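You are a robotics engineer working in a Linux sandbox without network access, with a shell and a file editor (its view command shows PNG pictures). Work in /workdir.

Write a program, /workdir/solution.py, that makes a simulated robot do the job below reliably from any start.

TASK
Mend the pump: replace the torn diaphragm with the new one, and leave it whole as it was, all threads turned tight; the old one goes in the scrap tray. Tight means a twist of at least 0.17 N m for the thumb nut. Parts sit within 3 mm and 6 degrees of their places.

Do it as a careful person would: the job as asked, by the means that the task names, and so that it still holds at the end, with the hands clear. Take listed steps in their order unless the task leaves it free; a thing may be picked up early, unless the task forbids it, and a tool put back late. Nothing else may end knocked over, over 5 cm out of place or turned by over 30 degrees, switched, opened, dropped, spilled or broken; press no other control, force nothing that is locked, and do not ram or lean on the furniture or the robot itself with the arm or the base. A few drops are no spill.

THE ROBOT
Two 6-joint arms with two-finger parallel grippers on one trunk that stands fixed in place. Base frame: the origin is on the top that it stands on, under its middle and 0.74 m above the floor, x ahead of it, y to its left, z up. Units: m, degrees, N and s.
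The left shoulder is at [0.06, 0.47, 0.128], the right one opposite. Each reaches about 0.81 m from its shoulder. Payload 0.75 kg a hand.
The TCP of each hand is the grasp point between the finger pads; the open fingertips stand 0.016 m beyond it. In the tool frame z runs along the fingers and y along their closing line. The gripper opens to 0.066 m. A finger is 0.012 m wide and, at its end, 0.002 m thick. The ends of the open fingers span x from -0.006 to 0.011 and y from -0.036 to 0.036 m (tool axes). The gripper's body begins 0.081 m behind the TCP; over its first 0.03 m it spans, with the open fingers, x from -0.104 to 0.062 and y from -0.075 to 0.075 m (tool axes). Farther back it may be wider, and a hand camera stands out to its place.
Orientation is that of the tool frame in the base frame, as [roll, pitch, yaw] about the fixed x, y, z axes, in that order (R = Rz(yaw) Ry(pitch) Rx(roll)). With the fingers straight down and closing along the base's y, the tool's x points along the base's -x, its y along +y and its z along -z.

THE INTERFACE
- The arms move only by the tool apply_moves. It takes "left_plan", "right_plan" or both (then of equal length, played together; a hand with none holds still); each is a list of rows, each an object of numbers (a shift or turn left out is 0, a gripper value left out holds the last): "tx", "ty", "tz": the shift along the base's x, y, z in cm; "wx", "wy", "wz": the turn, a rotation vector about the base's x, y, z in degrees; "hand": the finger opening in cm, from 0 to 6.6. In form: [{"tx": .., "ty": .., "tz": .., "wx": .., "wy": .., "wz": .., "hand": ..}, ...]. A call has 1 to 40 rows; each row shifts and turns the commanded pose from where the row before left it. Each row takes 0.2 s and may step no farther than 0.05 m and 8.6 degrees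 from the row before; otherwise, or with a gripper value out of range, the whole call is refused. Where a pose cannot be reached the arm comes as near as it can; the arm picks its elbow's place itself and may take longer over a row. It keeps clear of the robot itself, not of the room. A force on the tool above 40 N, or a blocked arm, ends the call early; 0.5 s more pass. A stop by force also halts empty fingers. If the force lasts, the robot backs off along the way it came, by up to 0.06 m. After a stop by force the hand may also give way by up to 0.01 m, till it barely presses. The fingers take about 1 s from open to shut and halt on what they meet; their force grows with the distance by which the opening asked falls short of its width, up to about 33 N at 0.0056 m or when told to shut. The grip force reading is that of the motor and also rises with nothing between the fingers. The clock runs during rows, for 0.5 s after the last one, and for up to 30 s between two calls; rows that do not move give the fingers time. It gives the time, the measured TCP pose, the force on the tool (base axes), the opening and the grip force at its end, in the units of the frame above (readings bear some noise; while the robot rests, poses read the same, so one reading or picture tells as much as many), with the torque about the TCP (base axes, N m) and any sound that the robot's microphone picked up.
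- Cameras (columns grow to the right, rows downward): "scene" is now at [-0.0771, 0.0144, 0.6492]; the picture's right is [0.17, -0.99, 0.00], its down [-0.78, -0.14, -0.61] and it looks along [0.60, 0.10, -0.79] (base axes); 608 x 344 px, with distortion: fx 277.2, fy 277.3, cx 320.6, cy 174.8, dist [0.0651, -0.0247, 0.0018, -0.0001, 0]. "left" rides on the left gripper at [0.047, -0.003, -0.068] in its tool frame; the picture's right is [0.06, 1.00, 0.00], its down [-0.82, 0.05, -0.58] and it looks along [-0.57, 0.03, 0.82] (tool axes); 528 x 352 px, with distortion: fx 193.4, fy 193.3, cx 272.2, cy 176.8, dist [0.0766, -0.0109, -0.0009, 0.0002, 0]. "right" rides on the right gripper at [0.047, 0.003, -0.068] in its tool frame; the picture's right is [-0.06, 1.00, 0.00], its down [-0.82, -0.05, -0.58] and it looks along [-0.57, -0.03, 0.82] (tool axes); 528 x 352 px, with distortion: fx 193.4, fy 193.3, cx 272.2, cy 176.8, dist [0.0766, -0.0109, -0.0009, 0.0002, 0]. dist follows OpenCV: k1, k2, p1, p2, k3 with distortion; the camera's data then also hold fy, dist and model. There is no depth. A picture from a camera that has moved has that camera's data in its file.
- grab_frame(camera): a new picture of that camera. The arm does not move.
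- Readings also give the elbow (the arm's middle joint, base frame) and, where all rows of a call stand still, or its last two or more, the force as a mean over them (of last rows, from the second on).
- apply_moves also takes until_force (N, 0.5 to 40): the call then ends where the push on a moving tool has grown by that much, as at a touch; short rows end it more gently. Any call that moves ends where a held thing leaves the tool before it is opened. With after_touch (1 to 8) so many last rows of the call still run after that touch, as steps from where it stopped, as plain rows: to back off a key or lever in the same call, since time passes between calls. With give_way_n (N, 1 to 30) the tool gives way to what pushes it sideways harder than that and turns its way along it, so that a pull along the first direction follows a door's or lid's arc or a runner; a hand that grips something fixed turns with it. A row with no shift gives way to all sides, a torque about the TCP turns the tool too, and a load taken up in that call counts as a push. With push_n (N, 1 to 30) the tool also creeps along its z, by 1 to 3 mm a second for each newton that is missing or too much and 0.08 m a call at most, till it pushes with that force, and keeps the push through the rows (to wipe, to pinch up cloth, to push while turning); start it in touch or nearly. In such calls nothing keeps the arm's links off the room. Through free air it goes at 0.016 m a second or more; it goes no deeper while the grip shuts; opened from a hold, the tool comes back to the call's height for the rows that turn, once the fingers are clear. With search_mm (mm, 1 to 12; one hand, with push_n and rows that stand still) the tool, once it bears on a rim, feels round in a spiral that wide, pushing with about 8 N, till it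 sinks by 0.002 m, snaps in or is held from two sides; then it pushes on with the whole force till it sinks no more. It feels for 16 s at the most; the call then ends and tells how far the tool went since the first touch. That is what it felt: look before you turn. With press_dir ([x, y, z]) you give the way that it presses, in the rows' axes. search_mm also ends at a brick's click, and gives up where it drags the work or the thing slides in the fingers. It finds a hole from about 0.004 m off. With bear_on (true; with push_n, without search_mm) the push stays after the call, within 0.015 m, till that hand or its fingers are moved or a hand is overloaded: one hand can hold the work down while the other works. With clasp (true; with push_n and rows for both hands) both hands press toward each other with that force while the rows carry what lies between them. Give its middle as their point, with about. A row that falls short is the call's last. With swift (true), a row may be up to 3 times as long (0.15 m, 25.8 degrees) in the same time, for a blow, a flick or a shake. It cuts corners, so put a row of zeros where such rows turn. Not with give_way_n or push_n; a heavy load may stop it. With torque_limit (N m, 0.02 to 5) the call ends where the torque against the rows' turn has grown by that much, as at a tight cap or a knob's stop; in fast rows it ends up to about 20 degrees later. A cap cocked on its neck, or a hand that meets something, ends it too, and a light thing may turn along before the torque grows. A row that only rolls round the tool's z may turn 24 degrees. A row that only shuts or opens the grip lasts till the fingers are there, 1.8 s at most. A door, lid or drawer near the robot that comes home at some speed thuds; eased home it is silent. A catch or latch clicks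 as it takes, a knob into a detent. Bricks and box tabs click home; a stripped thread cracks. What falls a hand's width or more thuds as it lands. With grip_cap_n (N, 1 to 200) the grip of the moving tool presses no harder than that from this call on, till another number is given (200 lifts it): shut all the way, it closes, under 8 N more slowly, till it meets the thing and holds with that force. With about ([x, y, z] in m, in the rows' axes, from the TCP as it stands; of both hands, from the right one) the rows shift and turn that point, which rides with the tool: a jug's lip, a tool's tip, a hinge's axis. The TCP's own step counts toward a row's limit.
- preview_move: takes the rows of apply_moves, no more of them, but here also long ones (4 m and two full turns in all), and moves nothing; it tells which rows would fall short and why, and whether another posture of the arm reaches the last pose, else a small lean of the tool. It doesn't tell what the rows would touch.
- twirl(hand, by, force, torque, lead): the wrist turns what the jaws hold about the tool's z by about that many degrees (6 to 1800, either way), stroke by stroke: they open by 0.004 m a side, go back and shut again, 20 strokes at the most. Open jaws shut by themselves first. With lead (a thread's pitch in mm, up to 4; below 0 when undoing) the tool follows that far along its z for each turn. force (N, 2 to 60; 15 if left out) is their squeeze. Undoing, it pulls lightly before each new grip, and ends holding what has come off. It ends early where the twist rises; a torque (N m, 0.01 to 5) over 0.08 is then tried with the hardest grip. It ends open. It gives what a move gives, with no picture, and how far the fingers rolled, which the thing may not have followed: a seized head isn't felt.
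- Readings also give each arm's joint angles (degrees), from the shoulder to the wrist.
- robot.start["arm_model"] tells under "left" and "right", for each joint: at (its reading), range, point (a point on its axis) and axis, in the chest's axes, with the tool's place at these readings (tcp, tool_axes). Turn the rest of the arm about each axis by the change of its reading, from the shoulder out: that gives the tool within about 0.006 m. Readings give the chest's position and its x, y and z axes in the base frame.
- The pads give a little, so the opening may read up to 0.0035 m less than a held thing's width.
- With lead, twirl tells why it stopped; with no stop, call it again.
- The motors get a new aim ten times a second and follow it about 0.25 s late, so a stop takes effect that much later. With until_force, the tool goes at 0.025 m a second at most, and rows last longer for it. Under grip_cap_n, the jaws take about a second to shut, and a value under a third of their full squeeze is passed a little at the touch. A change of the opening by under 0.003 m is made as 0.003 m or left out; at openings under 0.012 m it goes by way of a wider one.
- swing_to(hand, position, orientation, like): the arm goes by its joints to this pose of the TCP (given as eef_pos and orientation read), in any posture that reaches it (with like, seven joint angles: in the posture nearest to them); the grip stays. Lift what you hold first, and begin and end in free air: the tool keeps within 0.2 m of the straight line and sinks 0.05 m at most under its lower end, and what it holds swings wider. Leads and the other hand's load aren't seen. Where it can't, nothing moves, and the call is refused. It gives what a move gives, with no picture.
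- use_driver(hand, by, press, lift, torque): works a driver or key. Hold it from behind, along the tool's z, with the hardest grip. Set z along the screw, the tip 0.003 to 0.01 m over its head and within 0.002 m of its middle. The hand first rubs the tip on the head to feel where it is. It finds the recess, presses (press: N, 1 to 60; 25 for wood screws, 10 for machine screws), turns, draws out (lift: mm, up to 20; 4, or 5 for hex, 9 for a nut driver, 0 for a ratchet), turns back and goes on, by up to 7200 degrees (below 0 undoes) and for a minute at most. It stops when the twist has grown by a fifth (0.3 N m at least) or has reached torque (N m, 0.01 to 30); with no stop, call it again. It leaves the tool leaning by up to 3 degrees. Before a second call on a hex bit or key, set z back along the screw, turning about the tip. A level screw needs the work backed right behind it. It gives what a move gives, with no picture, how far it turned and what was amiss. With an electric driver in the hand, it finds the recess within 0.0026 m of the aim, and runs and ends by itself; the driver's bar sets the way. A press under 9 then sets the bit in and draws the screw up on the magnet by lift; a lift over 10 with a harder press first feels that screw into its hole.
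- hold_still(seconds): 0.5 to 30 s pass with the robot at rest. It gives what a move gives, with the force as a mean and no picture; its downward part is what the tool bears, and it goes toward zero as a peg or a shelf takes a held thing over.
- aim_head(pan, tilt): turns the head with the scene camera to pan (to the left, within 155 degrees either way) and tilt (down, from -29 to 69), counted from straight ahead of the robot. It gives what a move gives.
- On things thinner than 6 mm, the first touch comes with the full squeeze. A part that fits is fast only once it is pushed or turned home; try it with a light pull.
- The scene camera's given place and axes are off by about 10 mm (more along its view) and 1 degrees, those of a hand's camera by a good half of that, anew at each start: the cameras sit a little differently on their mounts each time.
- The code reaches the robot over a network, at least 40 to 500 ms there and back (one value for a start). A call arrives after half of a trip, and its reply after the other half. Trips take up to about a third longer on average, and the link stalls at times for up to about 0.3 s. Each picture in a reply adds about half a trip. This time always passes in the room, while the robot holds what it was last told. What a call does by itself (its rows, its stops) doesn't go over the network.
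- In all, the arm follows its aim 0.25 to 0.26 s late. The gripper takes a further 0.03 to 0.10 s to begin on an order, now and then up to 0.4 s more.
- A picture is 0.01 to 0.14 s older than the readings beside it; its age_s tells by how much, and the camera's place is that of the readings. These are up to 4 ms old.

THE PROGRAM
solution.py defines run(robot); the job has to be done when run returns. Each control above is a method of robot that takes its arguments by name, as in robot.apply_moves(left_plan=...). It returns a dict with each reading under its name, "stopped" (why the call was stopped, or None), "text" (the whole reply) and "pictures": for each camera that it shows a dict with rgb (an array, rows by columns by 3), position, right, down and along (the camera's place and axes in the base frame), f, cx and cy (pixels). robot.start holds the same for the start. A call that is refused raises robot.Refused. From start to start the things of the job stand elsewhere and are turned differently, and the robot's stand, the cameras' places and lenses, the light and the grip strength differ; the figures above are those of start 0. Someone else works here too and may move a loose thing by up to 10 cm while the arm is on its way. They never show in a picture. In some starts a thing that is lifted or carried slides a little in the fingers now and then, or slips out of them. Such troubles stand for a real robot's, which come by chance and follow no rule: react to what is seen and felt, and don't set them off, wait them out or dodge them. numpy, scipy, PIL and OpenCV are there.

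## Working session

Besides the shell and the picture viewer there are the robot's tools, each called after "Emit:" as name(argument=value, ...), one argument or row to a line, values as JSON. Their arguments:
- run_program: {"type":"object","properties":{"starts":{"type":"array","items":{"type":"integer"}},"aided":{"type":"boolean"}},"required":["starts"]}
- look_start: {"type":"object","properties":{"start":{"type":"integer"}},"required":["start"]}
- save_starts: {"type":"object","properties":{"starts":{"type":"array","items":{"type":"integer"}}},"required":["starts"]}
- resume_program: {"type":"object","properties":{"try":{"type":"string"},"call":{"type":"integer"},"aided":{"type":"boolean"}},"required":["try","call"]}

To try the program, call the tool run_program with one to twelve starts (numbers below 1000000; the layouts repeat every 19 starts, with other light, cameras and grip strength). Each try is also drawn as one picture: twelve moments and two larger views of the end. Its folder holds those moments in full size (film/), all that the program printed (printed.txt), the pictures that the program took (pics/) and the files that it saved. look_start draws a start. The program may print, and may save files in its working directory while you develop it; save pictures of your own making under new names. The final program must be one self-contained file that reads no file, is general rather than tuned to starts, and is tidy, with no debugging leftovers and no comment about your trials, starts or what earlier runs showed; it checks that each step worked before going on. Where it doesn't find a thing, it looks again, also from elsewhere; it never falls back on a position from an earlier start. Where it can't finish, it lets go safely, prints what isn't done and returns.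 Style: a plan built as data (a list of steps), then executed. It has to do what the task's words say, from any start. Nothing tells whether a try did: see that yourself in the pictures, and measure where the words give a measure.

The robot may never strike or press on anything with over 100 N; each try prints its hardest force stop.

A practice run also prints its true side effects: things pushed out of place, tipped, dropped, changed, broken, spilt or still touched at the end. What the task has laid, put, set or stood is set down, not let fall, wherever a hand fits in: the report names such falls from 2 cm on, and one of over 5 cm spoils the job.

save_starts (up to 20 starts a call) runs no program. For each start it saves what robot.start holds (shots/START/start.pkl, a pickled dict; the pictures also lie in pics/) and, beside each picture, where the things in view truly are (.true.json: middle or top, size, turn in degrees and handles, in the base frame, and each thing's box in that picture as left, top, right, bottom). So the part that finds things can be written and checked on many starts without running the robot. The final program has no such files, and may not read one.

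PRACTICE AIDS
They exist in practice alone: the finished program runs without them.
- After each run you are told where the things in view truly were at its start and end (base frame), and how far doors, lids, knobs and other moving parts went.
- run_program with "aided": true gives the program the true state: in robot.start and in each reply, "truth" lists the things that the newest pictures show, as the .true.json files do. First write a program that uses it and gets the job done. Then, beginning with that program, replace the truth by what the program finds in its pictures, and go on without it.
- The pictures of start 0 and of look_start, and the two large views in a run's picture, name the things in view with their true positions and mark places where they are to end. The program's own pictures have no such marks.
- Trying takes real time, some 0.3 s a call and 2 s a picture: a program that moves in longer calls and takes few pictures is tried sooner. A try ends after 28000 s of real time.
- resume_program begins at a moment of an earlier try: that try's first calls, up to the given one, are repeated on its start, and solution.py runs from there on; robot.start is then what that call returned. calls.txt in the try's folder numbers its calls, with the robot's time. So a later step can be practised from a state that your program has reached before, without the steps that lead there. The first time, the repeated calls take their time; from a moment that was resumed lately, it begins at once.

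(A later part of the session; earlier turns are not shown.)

```bash
cd /workdir && sed -n 1,400p src/g_job.py
```

```text
# ---------------------------------------------------------------- the bench: getting about and finding things

class Bench:
    """What is known of the bench, and the means to get about on it and to learn more."""

    def __init__(self, robot):
        self.robot = robot
        self.arms = [Arm(robot, side) for side in ("left", "right")]
        self.nuts = [Thing(f"{which} nut", NUT, seat) for which, seat in zip(("first", "second"), NUT_SEATS)]
        self.head = Thing("head", HEAD, HEAD_SEAT)
        self.torn = Thing("torn diaphragm", DIAPHRAGM, DIAPHRAGM_SEAT)
        self.new = Thing("new diaphragm", DIAPHRAGM, DIAPHRAGM_SEAT)
        self.new.place(laid=True, astray=True)
        self.things = [*self.nuts, self.head, self.torn, self.new]
        self.fitter = self.pump = self.tray = self.leaflet = self.free = None
        self.resting = set()

    def other(self, arm):
        return self.arms[arm is self.arms[0]]

    def holder(self, thing):
        return next((arm for arm in self.arms if arm.load is thing), None)

    def loose(self, but=None):
        return [thing for thing in self.things if thing.pose is not None and not thing.astray and thing is not but]

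    def assembly(self):
        return Shape((STAND, np.zeros(3)), *((t.kind.shape, t.seat) for t in self.things if t.seat is not None))

    def blocks(self, but=None, pump=True):
        placed = [(t.kind.shape, t.pose) for t in self.loose(but)] + [(TRAY, self.tray)]
        placed += [(self.assembly(), self.pump)] * pump
        blocks = [Block(pose, *solid) for shape, pose in placed if pose is not None for solid in shape.solids()]
        return blocks + POLE + ([] if self.leaflet is None else leaflet_blocks(self.leaflet))

    def travel(self, arm, pose):
        """Take one arm to a pose while the other rests."""
        self.rest(self.other(arm))
        self.resting.discard(arm)
        self.journey(arm, pose)

    def gets_to(self, arm, pose):
        """Travel to a pose if there is a way."""
        try:
            self.travel(arm, pose)
        except NoWay:
            return False
        return True

    def journey(self, arm, pose):
        goal = arm.posture(pose)
        route = [] if goal is None else best_route(arm, goal, self.blocks())
        if not route:
            raise NoWay(f"the {arm.side} arm has no clear way")
        for joints in route:
            arm.sweep(joints)
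            if np.linalg.norm(apart(arm.calibration.tool(joints), arm.pose)[:3]) > 0.02:
                arm.command = None
                raise Setback(f"the {arm.side} arm fell short")

    def rest(self, arm):
        if arm not in self.resting:
            self.journey(arm, fingers_down(arm.chain.shoulder * (1, 1, 0) + (0.24, 0, 0.335), 0))
            self.resting.add(arm)

    def rest_both(self):
        for arm in self.arms:
            self.rest(arm)

    # ---- looking from the head

    def scan(self, pans, tilt=62):
        views = []
        for pan in pans:
            self.robot.aim_head(pan=pan, tilt=tilt)
            views.append(View(self.robot.grab_frame(camera="scene")["pictures"]["scene"]))
        return views

    def find_leaflet(self):
        views = [View(self.robot.start["pictures"]["scene"])] + self.scan((-130, -65, 0, 65, 130))
        score, pose = search(views, leaflet_cues(), (0.1, 0), 0.75, 0.01, range(0, 360, 4), count=1)[0]
        self.leaflet = pose if score > 0.48 else None

    def spot(self, cues, step, yaws, least, views=()):
        """Yields (pose, view) of likely finds, best first, from more and more turns of the head."""
        for pans, tilt in ((None, 0), ((0,), 62), ((45, -45), 55), ((90, -90), 66)):
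            if pans:
                self.rest_both()
                views = self.scan(pans, tilt)
            hits = [(*hit, view) for view in views for hit in search([view], cues, (0.2, 0), 0.62, step, yaws)]
            yield from (hit[1:] for hit in sorted(hits, key=lambda hit: -hit[0]) if hit[0] > least)

    def find_tray(self, views=()):
        pose, _ = next(self.spot(TRAY_CUES, 0.005, range(0, 180, 6), 0.4, views), (None, None))
        if pose is None:
            raise Setback("the scrap tray is not to be seen")
        self.tray = pose

    def survey(self):
        """Find the pump and the tray, and note for each place how far the bare bench reaches round it."""
        self.rest_both()
        views = self.scan((50, -50, 0))
        self.pump, _ = next(self.spot(PUMP_CUES, 0.003, range(0, 360, 10), 0.62, views), (None, None))
        if self.pump is None:
            raise Setback("the pump is not to be seen")
        self.find_tray(views)
        grid = level_grid((0.2, 0), 60, 0.01, 0.0)
        green = sum(top_view([view], "green", grid)[0] for view in views) > 0.5
        green = cv2.morphologyEx(green.astype(np.uint8), cv2.MORPH_CLOSE, np.ones((2, 2), np.uint8))
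        self.free = np.c_[grid[..., :2].reshape(-1, 2), cv2.distanceTransform(green, cv2.DIST_L2, 5).ravel() * 0.01]
        self.fitter = min(self.arms, key=lambda arm: arm.reach_to(self.pump))

    # ---- looking at the pump from the hand

    def round_the_pump(self):
        """Yields the fitting hand's pictures of the pump from one side after another."""
        arm = self.fitter
        bearing = arm.chain.bearing(self.pump[:3, 3])
        for turned, back, height in ((0, 0.03, 0.25), (70, 0.03, 0.22), (140, 0.02, 0.2), (-60, 0.04, 0.2),
                                     (-130, 0.02, 0.2), (0, 0.05, 0.195), (35, 0.06, 0.23), (-30, 0.0, 0.22)):
            pose = fingers_down((*self.pump[:2, 3], height), bearing + turned) @ frame((back, 0, 0))
            if room(arm, [pose], self.blocks()) > 0.012 and self.gets_to(arm, pose):
                yield arm.look()

    def measure_pump(self):
        """Look at the pump from several sides, which calibrates the fitting arm and places the leaflet better."""
        views = []
        for view in self.round_the_pump():
            if self.see_pump(view, 0.65) if views else self.first_sight(view):
                views.append(view)
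            if len(views) == 6:
                break
        if len(views) < 3:
            raise Setback("the pump could not be measured")
        if self.leaflet is not None:
            yaws = yaw_of(self.leaflet) + np.arange(-6, 7, 1.5)
            score, pose = search(views, leaflet_cues(), self.leaflet[:2, 3], 0.04, 0.004, yaws, count=1)[0]
            self.leaflet = pose if score > 0.62 else self.leaflet

    def first_sight(self, view):
        """Find the pump in a hand's picture, and which way its arrow points."""
        arm, options = self.fitter, dict(pinned=at(0.15, circle(0.02, 2)), tries=40)
        score, pose = search([view], PUMP_CUES, self.pump[:2, 3], 0.07, 0.002, range(0, 360, 6), count=1)[0]
        arm.calibration.expect("pump", pose, 0.002, 0.004)
        fit = measure(view, self.assembly(), *arm.calibration.predict("pump", arm.joints), **options)
        if score < 0.4 or fit.quality < 0.65:
            return None
        arm.calibration.expect("pump", pose @ facing(HEAD, view, fit.pose @ frame(HEAD_SEAT)), 0.002, 0.004)
        return self.see_pump(view, 0.65, **options)

    def see_pump(self, view, least=0.6, **options):
        fit = self.fitter.observe(view, "pump", self.assembly(), least, **options)
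        self.pump = self.fitter.calibration.place("pump")
        return fit

    def see_seated(self, thing, view):
        """Whether a part shows at its home on the pump. If so it is noted there, a nut at the height seen."""
        self.see_pump(view)
        kind, play = thing.kind, THREAD_LENGTH / 2 * (thing.kind is NUT)
        seated = inv(view.place) @ self.pump @ frame(thing.home + UP * play)
        errors = [0.0007, 0.0007, 0.001 + play, 0.02, 0.02, 0.02]
        fit = measure(view, kind.shape, seated, np.diag(np.square(errors)))
        miss = untwist(inv(seated) @ fit.pose)
        if fit.quality < 0.52 or np.hypot(*miss[:2]) > 0.0025 or abs(miss[2]) > 0.003 + play:
            return False
        thing.place(seat=thing.home + UP * (play + np.clip(miss[2], -play, play)))
        return True

    def check_seat(self, thing):
        if not self.see_seated(thing, self.fitter.look()):
            thing.place(self.pump @ frame(thing.seat), astray=True)
            raise Setback(f"the {thing.name} does not show on its seat")

    # ---- looking for loose things

    def may_be(self, thing, pose, view):
        """False for a find that is another thing, floats in the air, or lies behind the pump or the leaflet."""
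        pump, eye, top = self.assembly(), view.place[:3, 3], pose[None, :3, 3] + UP * 0.015
        screens = [(pump, self.pump)] + ([] if self.leaflet is None else [(SHEET, self.leaflet @ BOARD)])
        if any(shape.hides(carry(inv(place), eye), carry(inv(place), top))[0] for shape, place in screens):
            return False
        spot = (inv(self.pump) @ pose)[:2, 3]
        floors = [centre[2] + half[2] for centre, half in pump.boxes if np.all(np.abs(spot) < half[:2])] or [0]
        rests = thing.kind is not NUT or np.abs(np.array(floors) - pose[2, 3]).min() < 0.003
        others = [(t, t.pose) for t in self.loose(thing)]
        others += [(nut, self.pump @ frame(nut.seat)) for nut in self.nuts if nut.seat is not None]
        return rests and all(span(pose, place) > 0.4 * (thing.kind.width + t.kind.width) for t, place in others)

    def see_loose(self, arm, thing, view, place):
        """Search a picture for a loose thing round a place, and measure it. True if it is there."""
        kind = thing.kind
        hits = search([view], kind.cues, place[:2, 3], 0.14, 0.0015, kind.yaws)
        for centre, half in self.assembly().boxes if kind is NUT and not thing.laid else ():
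            hits += search([view], kind.cues, self.pump[:2, 3], 0.09, 0.0015, kind.yaws, centre[2] + half[2])
        for score, pose in sorted(hits, key=lambda hit: span(hit[1], place) - hit[0]):
            if score > 0.45 and self.may_be(thing, pose, view):
                if kind is NUT and not thing.laid:
                    thing.views = thing.views[-3:] if span(pose, thing.pose) < 0.02 else []
                    pose = likeliest_lie(thing.views + [view], pose[:3, 3])
                arm.calibration.expect("loose", pose, *((0.002, 0.007) if thing.laid else (0.005, 0.08)))
                if self.track(arm, thing, view, pinned=at(kind.middle, circle(0.015, 2))):
                    return True
        return False

    def track(self, arm, thing, view, **options):
        """Measure a loose thing where the arm expects it, and which way round it lies."""
        fit = arm.observe(view, "loose", thing.kind.shape, **options)
        if fit:
            thing.pose, thing.astray = arm.calibration.place("loose") @ facing(thing.kind, view, fit.pose), False
            thing.views.append(view)
        return fit

    def see_again(self, arm, thing):
        """Look once more at a thing that this arm has just seen. True if it lies where and as it did."""
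        before, view = thing.pose, arm.look()
        seen = thing.laid and self.track(arm, thing, view) or self.see_loose(arm, thing, view, before)
        return seen and span(thing.pose, before) < 0.012 and thing.pose[:3, 2] @ before[:3, 2] > 0.87

    def viewpoints(self, arm, place):
        """Yields clear tool poses, best first, from which the hand's camera sees a place."""
        options, blocks, pump = [], self.blocks(), self.assembly()
        patch = carry(inv(self.pump), at(0.015, circle(0.025, 6, place[:2, 3])))
        for yaw, (back, height) in product(range(0, 360, 30), ((0.055, 0.11), (0.01, 0.11), (0.09, 0.17),
                                                               (0.02, 0.17), (0.03, 0.22), (0.14, 0.22))):
            pose = fingers_down((*place[:2, 3], height), yaw) @ frame((back, 0, 0))
            if (posture := arm.posture(pose)) is not None:
                hidden = pump.hides((inv(self.pump) @ pose @ arm.calibration.mount())[:3, 3], patch, 0.003).mean()
                options.append((height + abs(back - height / 2) + 0.02 * abs(posture[5]) + 0.4 * hidden, pose))
        return (pose for _, pose in sorted(options, key=lambda o: o[0]) if room(arm, [pose], blocks) > 0.02)

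    def sight(self, arm, thing, place, sides=2):
        """Go and look round a place for a loose thing, from other sides if the first shows nothing."""
        tried = []
        for pose in self.viewpoints(arm, place):
            if all(pose[2, 3] > 0.15 and abs(wrap(yaw_of(pose) - yaw)) > 80 for yaw in tried):
                tried.append(yaw_of(pose))
                if self.gets_to(arm, pose) and self.see_loose(arm, thing, arm.look(), place):
                    return True
                if len(tried) == sides:
                    break
        return False

    def guesses(self, thing):
        """Yields places to look at, each with a number of sides: the last one, the head's finds, and all round."""
        kind, tried = thing.kind, []
        if thing.pose is not None:
            yield thing.pose, 3
        for pose, view in self.spot(kind.cues, 0.0025, kind.yaws, 0.7):
            if len(tried) < 5 and self.may_be(thing, pose, view) and all(span(pose, t) > 0.05 for t in tried):
                tried.append(pose)
                yield pose, 2
        centre = (self.pump if thing.pose is None else thing.pose)[:2, 3]
        for place in at(0, circle(0.17, 6, centre), circle(0.34, 10, centre)):
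            yield frame(place), 1

    def find(self, thing):
        """Look for a thing that is astray: on the pump if it was lost over that, and then on the bench."""
        if not thing.astray:
            return
        if thing.pose is not None and span(thing.pose, self.pump) < 0.07 and thing.pose[2, 3] > 0.09:
            for view in islice(self.round_the_pump(), 3):
                if self.see_seated(thing, view) or self.see_loose(self.fitter, thing, view, thing.pose):
                    return
        for place, sides in self.guesses(thing):
            if self.sight(min(self.arms, key=lambda arm: arm.reach_to(place)), thing, place, sides):
                return
        raise Setback(f"the {thing.name} is not to be seen")


# ---------------------------------------------------------------- the job: taking, laying down and fitting

CARRY_FORCE, SPIN_FORCE, FULL_FORCE = 16, 10, 200
PITCHES, MOST_LEAN = (0, -22, 22, -32, 32, -40, 40), 41
PROBES = [(0, 0), (0, 0), *circle(0.0016, 6), *circle(0.003, 6)]
NUT_GRASP_HEIGHT, NUT_CLEARED = 0.022, 0.034
TIGHT, AIMED_TWIST = 0.2, 0.25


def grasp(kind, pose, yaw, pitch=0.0):
    """The tool's pose on a thing that lies at a pose, with the fingertips off the ground."""
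    middle = pose @ frame(UP * kind.middle) @ pitched(-tilt_of(kind, pose))
    tool = middle @ upright(UP * 0, yaw) @ pitched(pitch) @ fingers_down((PAD_MIDDLE, 0, kind.depth), 0)
    tips = np.vstack([finger_corners(kind.opening, side)[:2] for side in (-1, 1)])
    return shifted(tool, UP * max(heights(kind, pose).min() + 0.003 - carry(tool, tips)[:, 2].min(), 0))


def turns_up(nut):
    return (nut.seat[2] - nut.home[2]) / THREAD_LENGTH * THREAD_TURNS


def seat_after(nut, turns):
    """Where a nut sits once it is turned up its thread by so many turns more."""
    return nut.home + UP * THREAD_LENGTH * np.clip((turns_up(nut) + turns) / THREAD_TURNS, 0, 1)


def covered(view, colour, place, cells):
    """The share of the ground round a place that shows in a picture and is not of a colour."""
    layer, shown = top_view([view], colour, level_grid(place[:2, 3], cells, 0.004, 0.003))
    return np.mean((layer < 0.2) & (shown > 0))


class Job(Bench):
    """The actions that the plan is made of. Each goes on from wherever things are, so it can be tried again."""

    def descend(self, arm, pose, top):
        """Bring the open fingers down round something whose top is at this height."""
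        arm.move(above := shifted(pose, UP * max(top + 0.022 - pose[2, 3], 0)))
        arm.settle(above, 0.0008, 0.002)
        short = arm.lower(pose)
        if short > 0.007:
            raise Setback("the fingers stopped short on the way down")
        arm.settle(shifted(pose, UP * short * (short > 0.002)), 0.0007)

    def shut_on(self, arm, thing, pose, force=CARRY_FORCE):
        arm.fingers(0, force)
        if abs(arm.gap - thing.kind.width) > 0.004:
            arm.fingers(thing.kind.opening)
            thing.place(pose, astray=True)
            raise Setback(f"the fingers missed the {thing.name}")

    def let_go(self, arm, rise):
        thing, arm.load = arm.load, None
        arm.fingers(thing.kind.opening)
        arm.move(shifted(arm.pose, UP * rise))

    def seating(self, thing, grip):
        """The pose on the pump, if any, to which the fitting arm can bring a thing that it holds so."""
        places = [upright(thing.home, yaw) for yaw in thing.kind.same]
        return choose(self.fitter, [(self.pump @ place @ inv(grip), 0, place) for place in places],
                      self.blocks(but=thing, pump=False), thing.kind.opening)

    def grasps(self, arm, thing, pose):
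        """Options for taking a thing: best with the fingers down or, if it is tipped, half way to its axis."""
        kind, options = thing.kind, []
        for yaw in kind.grasps:
            unfit = arm is self.fitter and kind is not NUT and self.seating(
                thing, inv(grasp(kind, np.eye(4), yaw))) is None
            for pitch in PITCHES:
                tool = grasp(kind, pose, yaw, pitch)
                lean = max(abs(pitch), lean_of(inv(pose) @ tool @ DOWNWARD))
                if abs(tool[:3, 1] @ pose[:3, 2]) < 0.1:
                    options.append((tool, 0.001 * lean + 0.05 * unfit, tool))
        return options

    def take_up(self, thing, first):
        """Pick a loose thing up, with the first arm if it can."""
        kind, seen = thing.kind, False
        reach = {arm: arm.reach_to(thing.pose) for arm in self.arms}
        for arm in sorted(self.arms, key=lambda arm: 0 if arm is first and reach[arm] < 0.58 else reach[arm]):
            if reach[arm] < 0.68 and self.sight(arm, thing, thing.pose):
                seen = True
                tool = choose(arm, self.grasps(arm, thing, thing.pose), self.blocks(but=thing), kind.opening, 0.002)
                if tool is not None:
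                    break
        else:
            thing.place(thing.pose, astray=not seen)
            raise Setback(f"no hand can get at the {thing.name}" if seen else f"the {thing.name} is not where it was")
        self.travel(arm, shifted(tool, UP * 0.045))
        arm.fingers(kind.opening)
        if not self.see_again(arm, thing):
            raise Setback(f"the {thing.name} does not lie as it did")
        tool = min((tool for tool, _, _ in self.grasps(arm, thing, thing.pose)),
                   key=lambda tool: np.linalg.norm(apart(tool, arm.pose)[3:]))
        self.descend(arm, tool, heights(kind, thing.pose).max())
        if not self.see_again(arm, thing):
            thing.laid = False
            raise Setback(f"the {thing.name} does not lie between the fingers")
        self.shut_on(arm, thing, thing.pose)
        arm.hold(thing, thing.pose)
        arm.move(shifted(arm.pose, UP * 0.04))
        arm.see_grip(arm.look())

    def take_off(self, thing):
        """Draw the head or the diaphragm up off the studs."""
        arm, kind = self.fitter, thing.kind
        holds = [grasp(kind, frame(thing.seat), yaw) for yaw in kind.grasps]
        hold = choose(arm, [(self.pump @ hold, 0, hold) for hold in holds], self.blocks(pump=False))
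        if hold is None:
            raise Setback(f"there is no room to take the {thing.name}")
        self.travel(arm, shifted(self.pump @ hold, UP * (STUD_TIP + 0.04 - hold[2, 3])))
        arm.fingers(kind.opening)
        self.see_pump(arm.look())
        self.descend(arm, self.pump @ hold, STUD_TIP)
        self.see_pump(arm.look())
        self.shut_on(arm, thing, self.pump @ frame(thing.seat))
        arm.hold(thing, self.pump @ frame(thing.seat))
        self.draw_off(arm)

    def draw_off(self, arm):
        arm.move(shifted(arm.pose, UP * (STUD_TIP + 0.018 - (arm.pose @ arm.grip)[2, 3])), 0.004, free=False)
        arm.see_grip(arm.look())

    def part_head(self):
        """Draw the head off alone. Where the diaphragm's corners have gone with it, seat both and try anew."""
        self.find(self.head)
        for _ in range(2):
            if self.head.seat is not None:
                self.take_off(self.head)
                view = self.fitter.look()
                corners = carry(self.pump, at(HEAD_SEAT[2], circle(0.0345, 8)[1::2]))
```

```bash
cd /workdir && sed -n 401,730p src/g_job.py; cat src/h_plan.py
```

```text
                nearest = np.argsort(np.linalg.norm(corners - view.place[:3, 3], axis=1))[:2]
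                if top_view([view], "dark", corners[None, nearest])[0].max() < 0.4:
                    self.fit(self.head)

    def take(self, thing, first):
        """Get a thing into a hand from wherever it is. Returns that arm."""
        self.find(thing)
        if thing.seat is not None:
            (self.undo if thing.kind is NUT else self.take_off)(thing)
        elif not self.holder(thing):
            self.take_up(thing, first)
        return self.holder(thing)

    def fetch(self, thing, arm):
        """Get a thing squarely into this arm's fingers, by way of the bench if it needs both arms or righting."""
        for _ in range(6):
            if self.take(thing, arm) is arm and arm.holds_square:
                return
            self.lay_down(self.holder(thing), arm)
        raise Setback(f"the {thing.name} could not be brought into the {arm.side} hand")

    def clear_places(self, arm, taker):
        """Yields places on the bare bench that both arms reach, the handiest first."""
        places, bare = self.free[:, :2], self.free[:, 2]
        for other in (self.tray, self.pump, *(thing.pose for thing in self.loose())):
            bare = np.minimum(bare, np.linalg.norm(places - other[:2, 3], axis=1) - 0.045)
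        reach = {a: np.linalg.norm(places - a.chain.shoulder[:2], axis=1) for a in self.arms}
        farther = np.maximum(reach[arm], reach[taker])
        cost = np.linalg.norm(places - arm.pose[:2, 3], axis=1) * 0.5 + 4 * np.maximum(0.09 - bare, 0)
        cost += 3 * np.maximum(farther - 0.47, 0) + 2 * np.maximum(0.29 - reach[arm], 0)
        cost += np.maximum(0.1 - places[:, 0], 0)
        cost += 0.15 * ramp(reach[self.other(arm)], 0.66, 0.56) * (taker is arm)
        usable = (bare > 0.045) & (farther < 0.575) & (reach[arm] > 0.24)
        while usable.any():
            place = places[usable][cost[usable].argmin()]
            yield np.r_[place, 0]
            usable &= np.linalg.norm(places - place, axis=1) > 0.019

    def parking(self, arm, taker):
        """A pose for the load on the bench, as near to upright as the hand can bring it, that suits the taker too."""
        thing, kind, blocks = arm.load, arm.load.kind, self.blocks()
        tilts = [tilt + more for tilt in kind.tilts for more in (0, 6, 12, 18)]
        tilt = next((t for t in tilts if lean_of(pitched(t) @ inv(arm.grip) @ DOWNWARD) < MOST_LEAN), 0)
        for least, place in product((0.02, 0.012, 0.003), self.clear_places(arm, taker)):
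            options = [(lying(kind, place, yaw, tilt) @ inv(arm.grip), 0, yaw) for yaw in range(0, 360, 30)]
            while (yaw := choose(arm, options, blocks, least=least)) is not None:
                grasps = self.grasps(taker, thing, lying(kind, place, yaw, tilt_of(kind, pitched(tilt))))
                ideal = min(handicap for _, handicap, _ in grasps)
                if choose(taker, [g for g in grasps if g[1] < ideal + 0.009], blocks, least=least) is not None:
                    return lying(kind, place, yaw, tilt)
                options = [option for option in options if option[2] != yaw]
        raise Setback(f"there is no clear place for the {thing.name}")

    def set_down(self, arm, pose):
        """Lower the load from just above a pose till it bears, let go, and see how it lies."""
        thing = arm.load
        arm.move(shifted(pose, UP * 0.012) @ inv(arm.grip))
        depth = 0.012 - arm.lower(shifted(pose, UP * -0.012) @ inv(arm.grip))
        if abs(depth) > (0.009 if arm.grip_seen else 0.02):
            raise Setback(f"the {thing.name} did not come to rest as expected")
        thing.place(frame((*(arm.pose @ arm.grip)[:2, 3], pose[2, 3]), pose[:3, :3]), laid=lean_of(pose) < 1,
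                    astray=True)
        self.let_go(arm, 0.05)
        arm.calibration.expect("loose", thing.pose, 0.002, 0.005)
        self.see_again(arm, thing)
        thing.laid = not thing.astray and lean_of(thing.pose) < 10
        if thing.astray:
            raise Setback(f"the {thing.name} does not show where it was laid")

    def lay_down(self, arm, taker):
        """Lay an arm's load at a clear place on the bench."""
        pose = self.parking(arm, taker)
        arrived = self.gets_to(arm, shifted(pose, UP * 0.045) @ inv(arm.grip))
        if not arrived or covered(arm.look_past_load(), "green", pose, 8) > 0.08:
            self.free[:, 2] = np.minimum(self.free[:, 2], np.linalg.norm(self.free[:, :2] - pose[:2, 3], axis=1) - 0.03)
            raise Setback("something lies at the chosen place" if arrived else "there is no way to the chosen place")
        if lean_of(pose @ inv(arm.grip) @ DOWNWARD) > MOST_LEAN + 4:
            raise Setback(f"the {arm.load.name} has swung in the fingers")
        self.set_down(arm, pose)

    def lay_aside(self, thing):
        """Take a part off the pump and lay it upright on the bench."""
        for _ in range(6):
            self.lay_down(self.take(thing, self.fitter), self.fitter)
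            if thing.laid:
                return
        raise Setback(f"the {thing.name} could not be laid upright")

    def see_tray(self, arm):
        """Look at the tray from one side, where the load does not hide it."""
        stands = [fingers_down((*self.tray[:2, 3], 0.2), yaw) @ frame((-0.01, side, 0))
                  for yaw, side in product(range(0, 360, 30), (-0.16, 0.16))]
        stand = choose(arm, [(pose, 0.1 * span(pose, arm.pose), pose) for pose in stands], self.blocks())
        if stand is None:
            raise Setback("the tray is out of reach")
        self.travel(arm, stand)
        score, seen = search([arm.look_past_load()], TRAY_CUES, self.tray[:2, 3], 0.13, 0.002, range(0, 180, 3))[0]
        if score < 0.55:
            self.find_tray()
            raise Setback("the tray is not where it was")
        moved, self.tray = span(seen, self.tray), seen
        if moved > 0.04:
            raise Setback("the tray has been moved")

    def over_tray(self, arm):
        """Bring the load over a place in the tray. Returns that place and a picture of it."""
        places = [self.tray @ upright((x, 0, TRAY_FLOOR), yaw) for x in (0, -0.015, 0.015) for yaw in (0, 90, 180, 270)]
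        pose = choose(arm, [(p @ inv(arm.grip), span(p, self.tray) * 0.5, p) for p in places], self.blocks())
        if pose is None:
            raise Setback("the tray is out of reach")
        self.travel(arm, shifted(pose, UP * 0.05) @ inv(arm.grip))
        return pose, arm.look_past_load()

    def measure_tray(self, arm, view):
        """Place the tray better by its outline in a picture from close above. Returns by how much."""
        before = self.tray
        arm.calibration.expect("loose", before, 0.002, 0.004)
        fit = measure(view, TRAY_OUTLINE, *arm.calibration.predict("loose", arm.joints), tries=80, reach=24, enough=1)
        if fit.quality > 0.8:
            seen = view.place @ fit.pose
            self.tray = upright((*seen[:2, 3], 0), yaw_of(seen))
        return span(before, self.tray)

    def scrap(self, thing):
        """Lay a thing in the middle of the tray."""
        nearest = min(self.arms, key=lambda arm: arm.reach_to(self.tray))
        arm = self.fitter if self.fitter.reach_to(self.tray) < 0.54 else nearest
        self.fetch(thing, arm)
        self.see_tray(arm)
        pose, view = self.over_tray(arm)
        if self.measure_tray(arm, view) > 0.007:
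            pose, view = self.over_tray(arm)
        if covered(view, "red", pose, 11) > 0.05:
            raise Setback("the tray is not under the hand")
        self.set_down(arm, pose)
        view = thing.views[-1]
        view.hide(thing.kind.shape, inv(view.place) @ thing.pose)
        if not thing.laid or covered(view, "red", thing.pose, 10) > 0.1:
            raise Setback(f"the {thing.name} does not lie in the tray")

    def fit(self, thing):
        """Put a part over the studs and carry it down to its seat, a nut to the start of its thread."""
        self.find(thing)
        if thing.seat is not None:
            return
        arm, seat = self.fitter, thing.home + UP * THREAD_LENGTH * (thing.kind is NUT)
        self.fetch(thing, arm)
        if (place := self.seating(thing, arm.grip)) is None:
            self.lay_down(arm, arm)
            raise Setback(f"there is no room to fit the {thing.name} as it is held")

        def tool(height, aside=(0, 0)):
            return self.pump @ shifted(place, (*aside, height - place[2, 3])) @ inv(arm.grip)

        self.travel(arm, tool(STUD_TIP + 0.02))
        height = STUD_TIP + 0.02
        for aside in PROBES:
            if height < STUD_TIP - 0.005:
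                arm.move(tool(height + 0.002, aside), free=False)
            else:
                arm.move(tool(max(height, STUD_TIP + 0.004), aside), 0.004, free=False)
                self.line_up(lambda: tool(STUD_TIP + 0.004, aside))
            arm.lower(tool(seat[2] - 0.004, aside))
            arm.see_grip(arm.look())
            if (height := (inv(self.pump) @ arm.pose @ arm.grip)[2, 3]) < seat[2] + 0.003:
                break
        else:
            raise Setback(f"the {thing.name} does not go down to its seat")
        thing.place(seat=seat)
        self.let_go(arm, STUD_TIP + 0.04 - arm.pose[2, 3])
        self.check_seat(thing)

    def line_up(self, aim):
        """Bring the load over the studs, by pictures that show both."""
        arm = self.fitter
        for _ in range(3):
            view = arm.look()
            slid = arm.see_grip(view)
            if not arm.holds_square:
                raise Setback(f"the {arm.load.name} does not sit well in the fingers")
            self.see_pump(view, 0.7)
            near = np.linalg.norm(apart(aim(), arm.pose)[:3]) < 0.003
            if not near:
                arm.move(aim(), 0.005)
            arm.settle(aim())
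            if near and slid < 0.0008:
                return

    # ---- the nuts

    def on_nut(self, nut, roll, offset=0.0):
        """The tool's pose round a nut at a roll of the wrist, with the nut this far along the pads."""
        place = carry(self.pump, nut.seat + UP * NUT_GRASP_HEIGHT)
        yaw = self.fitter.chain.bearing(place) + roll - yaw_of(self.pump)
        return frame(place, self.pump[:3, :3]) @ fingers_down((0, 0, 0), yaw) @ frame((-offset, 0, 0))

    def stroke_ends(self, nut):
        """The widest range of rolls over which the hand on a nut keeps clear."""
        blocks = self.blocks(pump=False)
        runs = groupby(range(-140, 141, 10), lambda r: room(self.fitter, [self.on_nut(nut, r)], blocks, 0.035) > 0.004)
        widest = max((list(rolls) for clear, rolls in runs if clear), key=len, default=[])
        if len(widest) < 8:
            raise Setback(f"there is no room to turn the {nut.name}")
        return widest[0], widest[-1]

    def reach_nut(self, nut, roll, offset=0.0):
        """Bring the open fingers round a nut on its stud, at a roll of the wrist."""
        arm, goal = self.fitter, self.on_nut(nut, roll)
        if span(arm.pose, goal) > 0.008 or arm.pose[2, 3] > goal[2, 3] + 0.012:
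            self.travel(arm, shifted(self.on_nut(nut, roll, offset), UP * 0.03))
            arm.fingers(NUT.opening)
            self.see_pump(arm.look())
            self.descend(arm, self.on_nut(nut, roll, offset), nut.seat[2] + NUT_TOP)
        else:
            if (sunk := goal[2, 3] - arm.pose[2, 3]) > 0.003:
                arm.move(shifted(arm.pose, UP * sunk))
            arm.roll(roll - arm.rolled)
            arm.settle(self.on_nut(nut, arm.rolled, offset), 0.0006, 0.0018)

    def grip_nut(self, nut, force):
        self.shut_on(self.fitter, nut, self.pump @ frame(nut.seat), force)

    def stroke(self, nut, start, end, force, push=0.0, **options):
        """Turn a nut from one roll of the wrist to another. False if a torque limit ended it."""
        arm = self.fitter
        self.reach_nut(nut, start)
        self.grip_nut(nut, force)
        if push:
            arm.move(shifted(arm.pose, UP * -push), free=False)
        return arm.roll(end - start, **options)

    def undo(self, nut):
        """Break a nut loose, spin it up the stud and lift it off."""
        arm = self.fitter
        low, high = self.stroke_ends(nut)
        self.reach_nut(nut, (low + high) / 2 - 20, PAD_MIDDLE)
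        self.grip_nut(nut, FULL_FORCE)
        for _ in range(4):
            arm.roll(10)
        if abs(arm.torque) > 0.14:
            raise Setback(f"the {nut.name} does not come loose")
        turns, risen = (high - low) / 360, turns_up(nut)
        for _ in range(int(2 * THREAD_TURNS / turns)):
            arm.fingers(NUT_CLEARED)
            self.stroke(nut, low, high, CARRY_FORCE)
            risen += turns
            nut.seat = seat_after(nut, turns)
            if risen > THREAD_TURNS + 0.6 and self.comes_off(nut):
                return
        raise Setback(f"the {nut.name} does not come off")

    def comes_off(self, nut):
        """Try a light pull on a nut, and go on lifting if it follows."""
        arm, start = self.fitter, self.fitter.pose
        arm.move(shifted(start, UP * 0.005), 0.002, free=False)
        risen = arm.pose[2, 3] - start[2, 3]
        if risen > 0.0025:
            arm.hold(nut, self.pump @ frame(nut.seat + UP * risen))
            self.draw_off(arm)
        return risen > 0.0025

    def run_down(self, nut):
        """Spin a nut down, at first with a light push, till it bears on the head; if it binds sooner, back it off."""
        self.fit(nut)
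        arm = self.fitter
        low, high = self.stroke_ends(nut)
        turns = (high - low) / 360
        for left in reversed(range(int((THREAD_TURNS + 4) / turns))):
            push = 0.0015 * (turns_up(nut) > THREAD_TURNS / 2)
            free = self.stroke(nut, high, low, SPIN_FORCE, push, torque_limit=0.07)
            arm.fingers(NUT_CLEARED)
            nut.seat = seat_after(nut, -turns)
            if not (free and left):
                self.check_seat(nut)
                if turns_up(nut) < THREAD_TURNS / 2:
                    arm.move(shifted(arm.pose, UP * 0.035))
                    return
            if not free:
                self.stroke(nut, (low + high) / 2, high, CARRY_FORCE)
                arm.fingers(NUT_CLEARED)
        raise Setback(f"the {nut.name} does not run down")

    def tighten(self, nut):
        """Turn a nut in small steps till the twist, less the wrist's own friction, is well past tight."""
        if nut.seat is None:
            self.run_down(nut)
        arm, best = self.fitter, 0

        def felt():
            arm.roll(-2)
            return arm.torque

        low, high = self.stroke_ends(nut)
        self.reach_nut(nut, (low + high) / 2 + 35, PAD_MIDDLE)
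        friction, twists = max(np.mean([felt() for _ in range(3)]), 0.03), [0]
        self.grip_nut(nut, FULL_FORCE)
        while best < AIMED_TWIST and len(twists) < 30:
            twists.append(felt() - friction)
            best = max(best, min(twists[-2:]))
        arm.fingers(NUT.opening)
        if best < TIGHT:
            self.run_down(nut)
            raise Setback(f"the {nut.name} is not tight yet")
        arm.move(shifted(arm.pose, UP * 0.035))
        self.check_seat(nut)
        print(f"The {nut.name} is tight at {best:.2f} N m.")

    # ---- when something goes wrong

    def recover(self):
        """Take the hands straight up out of contact, opening those that hold nothing."""
        for arm in self.arms:
            if arm not in self.resting and self.pump is not None:
                if not arm.load:
                    arm.fingers(DIAPHRAGM.opening if arm.gap > 0.045 else NUT.opening)
                on_pump = span(arm.pose, self.pump) < 0.05 and arm.pose[2, 3] > 0.1
                rise = (STUD_TIP + 0.05 if on_pump else 0.065) - arm.pose[2, 3]
                if rise > 0:
                    arm.move(shifted(arm.pose, UP * rise), 0.004, free=False)

    def empty_hands(self):
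        for arm in self.arms:
            if arm.load:
                self.lay_down(arm, arm)


# ---------------------------------------------------------------- the plan

Step = namedtuple("Step", "words action arguments", defaults=[()])
ATTEMPTS = 9


def make_plan(job):
    first, second = job.nuts
    return [
        Step("find the leaflet, to keep clear of it", job.find_leaflet),
        Step("find the pump and the tray", job.survey),
        Step("measure the pump", job.measure_pump),
        Step("find the new diaphragm", job.find, [job.new]),
        Step("take the first nut off", job.lay_aside, [first]),
        Step("take the second nut off", job.lay_aside, [second]),
        Step("part the head from the torn diaphragm", job.part_head),
        Step("lay the head aside", job.lay_aside, [job.head]),
        Step("put the torn diaphragm in the scrap tray", job.scrap, [job.torn]),
        Step("fit the new diaphragm", job.fit, [job.new]),
        Step("put the head back", job.fit, [job.head]),
        Step("put the first nut on and run it down", job.run_down, [first]),
        Step("put the second nut on and run it down", job.run_down, [second]),
        Step("tighten the first nut", job.tighten, [first]),
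        Step("tighten the second nut", job.tighten, [second]),
        Step("take the hands clear", job.rest_both),
    ]


def carry_out(job, step, troubled=False):
    """Do a step, going at it again after each setback. True if it worked."""
    for _ in range(ATTEMPTS):
        try:
            if troubled:
                job.recover()
            step.action(*step.arguments)
            return True
        except (Setback, job.robot.Refused, ValueError) as trouble:
            print(f"{step.words}: {trouble}")
            troubled = True
    return False


def run(robot):
    job = Job(robot)
    plan = make_plan(job)
    for index, step in enumerate(plan):
        if not carry_out(job, step):
            for last in (Step("set down what is held", job.empty_hands), plan[-1]):
                carry_out(job, last, troubled=True)
            print("Not done:", "; ".join(left.words for left in plan[index:]))
            return
    print("The pump is mended.")
```

```bash
cd /workdir && ls runs | tail -20; cat dev/off.py dev/res.py dev/x1.py dev/t45.py dev/sum.sh; ls dev
```

```text
045_start406
045_start407
045_start408
045_start409
045_start410
045_start411
046_start404
046_start407
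047_start141
047_start217
047_start225
047_start231
047_start404
047_start412
047_start413
047_start414
047_start415
047_start416
047_start417
047_start418
# offline access to a run's pictures with the present code
import os,pickle,numpy as np,cv2; os.environ['REPLAY']='1'
exec(compile(open('/workdir/dev/pump.py').read()+open('/workdir/dev/tail.py').read(),'sol','exec'))
class Run:
    def __init__(s,run):
        d=f'/workdir/runs/{run}/'; s.start,s.L=pickle.load(open(d+'rec.pkl','rb')); s.snaps,s.free=pickle.load(open(d+'snaps.pkl','rb')); s.Refused=KeyError
        s.job=Job(s); s.job.free=s.free; s.looks=sorted(n for k,n in s.snaps if k=='look')
    def grab_frame(s,camera): return s.L[s.n-1][2]
    def at(s,n):
        s.n=n; _restore(s.job,s.snaps['look',n]); arm=s.job.arms[s.L[n-1][1]['camera']=='right']; return arm,arm.look()
    def truth(s,name): return [t for t in s.L[s.n-1][2].get('truth') or [] if name in t['name']]
def draw(view,shape,pose,covers=(),z=4,img=None,col=(255,0,255)):
    img=cv2.resize(view.picture['rgb'][...,::-1],None,fx=z,fy=z,interpolation=cv2.INTER_CUBIC) if img is None else img
    for p in visible_edges(view,shape,pose,covers)[1]: cv2.circle(img,tuple(np.rint((p+.5)*z-.5).astype(int).tolist()),1,col,-1)
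    return img
def crop(img,c,r,z=4):
    x,y=np.rint(np.array(c)*z).astype(int); return cv2.getRectSubPix(img,(2*r*z,2*r*z),(float(x),float(y)))
def grid(ims,cols,name):
    ims=ims+[ims[0]*0]*(-len(ims)%cols); cv2.imwrite('/workdir/pics/'+name,np.vstack([np.hstack(ims[i:i+cols]) for i in range(0,len(ims),cols)]))
def flush():
    _print('\n'.join(_OUT)); _OUT.clear()
print=_print

def _resume(robot,run,n,kind='look'):
    d=f'/workdir/runs/{run}/'; start,L=_pickle.load(open(d+'rec.pkl','rb')); snaps,free=_pickle.load(open(d+'snaps.pkl','rb'))
    robot._r.start=robot.start=start; job=Job(robot); job.free=free; _restore(job,snaps[kind,n]); _LOG.append(L[n-1]); return job
def _tr(tag,*names): print(tag,*[(n,_truth(n)) for n in names])

def _resume(robot,run,n,kind='look'):
    d=f'/workdir/runs/{run}/'; start,L=_pickle.load(open(d+'rec.pkl','rb')); snaps,free=_pickle.load(open(d+'snaps.pkl','rb'))
    robot._r.start=robot.start=start; job=Job(robot); job.free=free; _restore(job,snaps[kind,n]); _LOG.append(L[n-1]); return job
def _tr(tag,*names): print(tag,*[(n,_truth(n)) for n in names])
def _drop(job,thing,by):
    arm=job.holder(thing); arm.move(shifted(arm.pose,np.array(by))); arm.load=None; thing.place(arm.pose@arm.grip,astray=True); arm.fingers(0.066)
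    job.robot.hold_still(seconds=1); job.robot.grab_frame(camera='scene'); arm.look()
def _run(robot):
    job=_resume(robot,'032_start104',268); arm=job.fitter; t=job.torn; rng=np.random.default_rng(1)
    for k in range(10):
        a=rng.uniform(0,6.28); d=rng.uniform(0.004,0.06)
        _drop(job,t,(d*np.cos(a),d*np.sin(a),d*0.3)); _tr('dropped %.0f'%(d*1e3),'torn diaphragm')
        if not carry_out(job,Step('back',job.fetch,[t,arm]),troubled=True): break
        job.travel(arm,job.pump@frame(UP*0.169)@job.seating(t,arm.grip)@frame(-t.home)@inv(arm.grip))
ATTEMPTS=2
from off import *
import sys
def sheet(name,ns,out,cols=3):
    R=Run(name); ims=[]
    for n in ns:
        r=R.L[n-1][2]; cam=R.L[n-1][1]['camera']
        im=np.ascontiguousarray(r['pictures'][cam]['rgb'][...,::-1]); im=cv2.resize(im,(528,352))
        cv2.putText(im,f'{name[4:]} {n}',(5,18),0,0.6,(255,255,0),2); ims.append(im)
        print(n,[(t['name'],np.array(t['centre'])*1e3,t.get('yaw'),t.get('tilt')) for t in r.get('truth') or [] if 'nut' in t['name']])
    grid(ims,cols,out)
if __name__=='__main__':
    sheet(sys.argv[1],list(map(int,sys.argv[3:])),sys.argv[2])
#!/bin/bash
# sum.sh BATCH: per try, the twist reached, the stops, and the hardest reading
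cd /workdir/dev; python - "$@" <<'P'
from off import *
import glob,sys,re
for d in sorted(glob.glob('/workdir/runs/%s_*'%sys.argv[1])):
    s,L=pickle.load(open(d+'/rec.pkl','rb')); T=open(d+'/trace.txt').read()
    F=max(np.linalg.norm(r[a+'_force']) for n,k,r in L if isinstance(r,dict) and 'left_force' in r for a in ('left','right'))
    tw=[max(map(abs,map(float,re.findall(r'Mz (\S+)',p))),default=0) for p in T.split('STEP ') if p.startswith('tighten')]
    rd=[(p.count('> shut_on'),p.count('False')) for p in T.split('STEP ') if 'run it down' in p[:45]]
    ref=[r[:60] for n,k,r in L if isinstance(r,str)]
    print(os.path.basename(d),'F %.0f'%F,'twist',tw,'run-down',rd,ref)
P
__pycache__
arm.py
ba1.pkl
ba1.py
collect.py
devlib.py
ed.py
exp.py
final_042.py
final_045.py
geo.py
kin.py
off.py
parts.py
pump.py
rec.py
replay.py
res.py
s1.py
s2.py
s3.py
s4.py
s5.py
s6.py
sum.sh
t1.pkl
t1.py
t10.py
t11.py
t12.py
t13.py
t14.py
t15.py
t16.py
t17.py
t18.py
t19.py
t2.py
t20.py
t21.py
t22.py
t23.py
t24.py
t25.py
t26.py
t27.py
t28.py
t29.py
t3.py
t30.py
t31.py
t32.py
t33.py
t34.py
t35.py
t4.pkl
t4.py
t40.py
t41.py
t42.py
t43.py
t44.py
t45.py
t46.py
t47.py
t5.pkl
t5.py
t6.py
t7.py
t8.py
t9.py
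tail.py
track.py
x1.py
zoom.py
```

```bash
cd /workdir && for r in 416 414; do echo == $r; cat runs/047_start$r/printed.txt | head -60; done; awk '$1>=100 && $1<=135' runs/047_start416/trace.txt | cut -c1-220
```

```text
== 416
[116] take the first nut off: the first nut slipped out of the fingers
[142] take the first nut off: the first nut does not lie between the fingers
[160] take the first nut off: the first nut does not lie between the fingers
[182] take the first nut off: the first nut does not lie between the fingers
[207] take the first nut off: the first nut does not lie between the fingers
[225] take the first nut off: the first nut does not lie between the fingers
[250] take the first nut off: the first nut does not lie between the fingers
[270] take the first nut off: the first nut does not lie between the fingers
[291] take the first nut off: the first nut does not lie between the fingers
[296] Not done: take the first nut off; take the second nut off; part the head from the torn diaphragm; lay the head aside; put the torn diaphragm in the scrap tray; fit the new diaphragm; put the head back; put the first nut on and run it down; put the second nut on and run it down; tighten the first nut; tighten the second nut; take the hands clear
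calls 296 real 375 s {'aim_head': 10, 'grab_frame': 37, 'swing_to': 2, 'apply_moves': 307} cpu 19
== 414
[204] take the second nut off: the second nut slipped out of the fingers
[281] part the head from the torn diaphragm: the head does not sit well in the fingers
[317] put the torn diaphragm in the scrap tray: the fingers missed the torn diaphragm
[599] put the second nut on and run it down: the second nut does not lie as it did
[617] put the second nut on and run it down: the second nut does not lie between the fingers
[639] put the second nut on and run it down: the second nut does not lie between the fingers
[816] The first nut is tight at 0.25 N m.
[848] The second nut is tight at 0.28 N m.
[849] The pump is mended.
calls 849 real 1110 s {'aim_head': 10, 'grab_frame': 80, 'swing_to': 4, 'apply_moves': 986} cpu 27
 100     roll 135 Mz -0.03 F[-2.3 -3.  -0.2] gap 0.0229 True
 104     settle [ 0.   0.7  0.6  0.3 -0.  -0. ]
 104 > shut_on right first nut
 106     roll 135 Mz 0.01 F[-0.3 -0.3  0. ] gap 0.0223 True
 109     settle [ 0.1 -0.4  1.6 -0.  -0.   0. ]
 109 > shut_on right first nut
 111     roll 136 Mz 0.03 F[-1.5 -0.5 -0.8] gap 0.0226 True
 114       fit#11 q0.98 [ 0.9 -0.  -0.1 -0.  -0.1  0. ]
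 114     grip [  0.3   0.   23.7  -0.4   0.  180. ] gap 0.0226 square True world [333.2 -44.8 167.9] y18.3 l0.6
 114 > lay_down right right
 114     route right [array([ 277., -152.,  330.]), array([ 438., -229.,   68.])]
 116    STOPPED apply_moves stopped in row 17 (right hand): the held thing left the tool; the commanded pose is now the measured one
 116    SOUND ['heard: thud']
 116 !! take the first nut off: the first nut slipped out of the fingers
 116 > recover
 118 > find first nut [ 386.3 -166.9  142.8] y-68.7 l1.9
 118 > sight right first nut
 118     route right [array([ 369., -224.,  109.])]
 120       search 1.01 [ 356.3 -180.4    0. ] y0.0 l0.0 0.70 [ 306.8 -129.4    0. ] y0.0 l0.0
 120       search 0.71 [ 389.8 -119.1   12. ] y0.0 l0.0 0.69 [ 308.8 -137.1   12. ] y0.0 l0.0
 120       search 0.72 [ 377.8 -147.6   36. ] y0.0 l0.0 0.59 [ 313.3 -155.1   36. ] y0.0 l0.0
 120       search 0.78 [418.3 -84.6  98. ] y0.0 l0.0 0.75 [440.8 -54.6  98. ] y0.0 l0.0
 120       search 0.31 [ 380.8 -153.6  138. ] y0.0 l0.0 0.04 [ 260.8 -155.1  138. ] y0.0 l0.0
 120       search 0.81 [ 412.3 -105.6  110. ] y0.0 l0.0 0.80 [425.8 -87.6 110. ] y0.0 l0.0
 120       search 0.81 [ 407.8 -108.6  108.7] y0.0 l0.0 0.80 [433.3 -77.1 108.7] y0.0 l0.0
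 120       lie 1 [ 365.3 -179.1   12. ] y-165.0 l90.0
 120       fit#12 q0.92 [ 1.  -1.3 -0.5 -2.3  0.4  0. ]
 120     track first nut [ 365.6 -178.    11.3] y16.9 l90.5 [0.0]
 120 > take_up first nut right
 120 > sight right first nut
 120     route right [array([ 348., -234.,  109.])]
 122       search 1.01 [ 356.6 -181.     0. ] y0.0 l0.0 0.64 [ 395.6 -110.5    0. ] y0.0 l0.0
 122       search 0.65 [ 388.3 -117.6   12. ] y0.0 l0.0 0.61 [ 373.3 -138.6   12. ] y0.0 l0.0
 122       search 0.69 [ 368.8 -153.6   36. ] y0.0 l0.0 0.44 [ 376.3 -132.6   36. ] y0.0 l0.0
 122       search 0.86 [359.8 -53.1  98. ] y0.0 l0.0 0.77 [406.3 -90.6  98. ] y0.0 l0.0
 122       search 0.16 [ 355.3 -155.1  138. ] y0.0 l0.0 0.04 [ 260.8 -155.1  138. ] y0.0 l0.0
 122       search 0.80 [412.3 -93.6 110. ] y0.0 l0.0 0.79 [ 391.3 -120.6  110. ] y0.0 l0.0
 122       search 0.80 [421.3 -83.1 108.7] y0.0 l0.0 0.78 [ 392.8 -116.1  108.7] y0.0 l0.0
 122       lie 2 [ 365.6 -178.1   12. ] y-165.0 l90.0
 122       fit#13 q0.91 [ 0.  -0.5 -0.1 -3.1  1.3  0. ]
 122     track first nut [ 365.7 -177.8   11.9] y17.5 l91.1 [0.0]
 122     route right [array([ 353., -176.,   69.])]
 125       search 1.01 [ 358.2 -182.3    0. ] y0.0 l0.0 0.77 [ 391.2 -108.8    0. ] y0.0 l0.0
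 125       search 0.80 [ 365.8 -134.1   12. ] y0.0 l0.0 0.43 [ 346.3 -143.1   12. ] y0.0 l0.0
 125       search 0.42 [355.3  -5.1  36. ] y0.0 l0.0 0.42 [ 440.8 -155.1   36. ] y0.0 l0.0
 125       search 0.54 [ 394.3 -134.1   98. ] y0.0 l0.0 0.53 [ 422.8 -155.1   98. ] y0.0 l0.0
 125       search 0.45 [ 437.8 -144.6  138. ] y0.0 l0.0 0.34 [430.3 -92.1 138. ] y0.0 l0.0
 125       search 0.56 [ 437.8 -153.6  110. ] y0.0 l0.0 0.39 [ 404.8 -129.6  110. ] y0.0 l0.0
 125       search 0.59 [ 433.3 -155.1  108.7] y0.0 l0.0 0.36 [ 400.3 -132.6  108.7] y0.0 l0.0
 125       lie 3 [ 364.8 -178.6   12. ] y-165.0 l90.0
 125       fit#14 q0.91 [ 0.5 -0.9 -0.8 -2.6  0.9  0. ]
 125     track first nut [ 365.4 -177.7   11.5] y17.1 l90.8 [0.73]
 130     settle [-0.6 -0.4  0.5  0.1  0.1  0. ]
```

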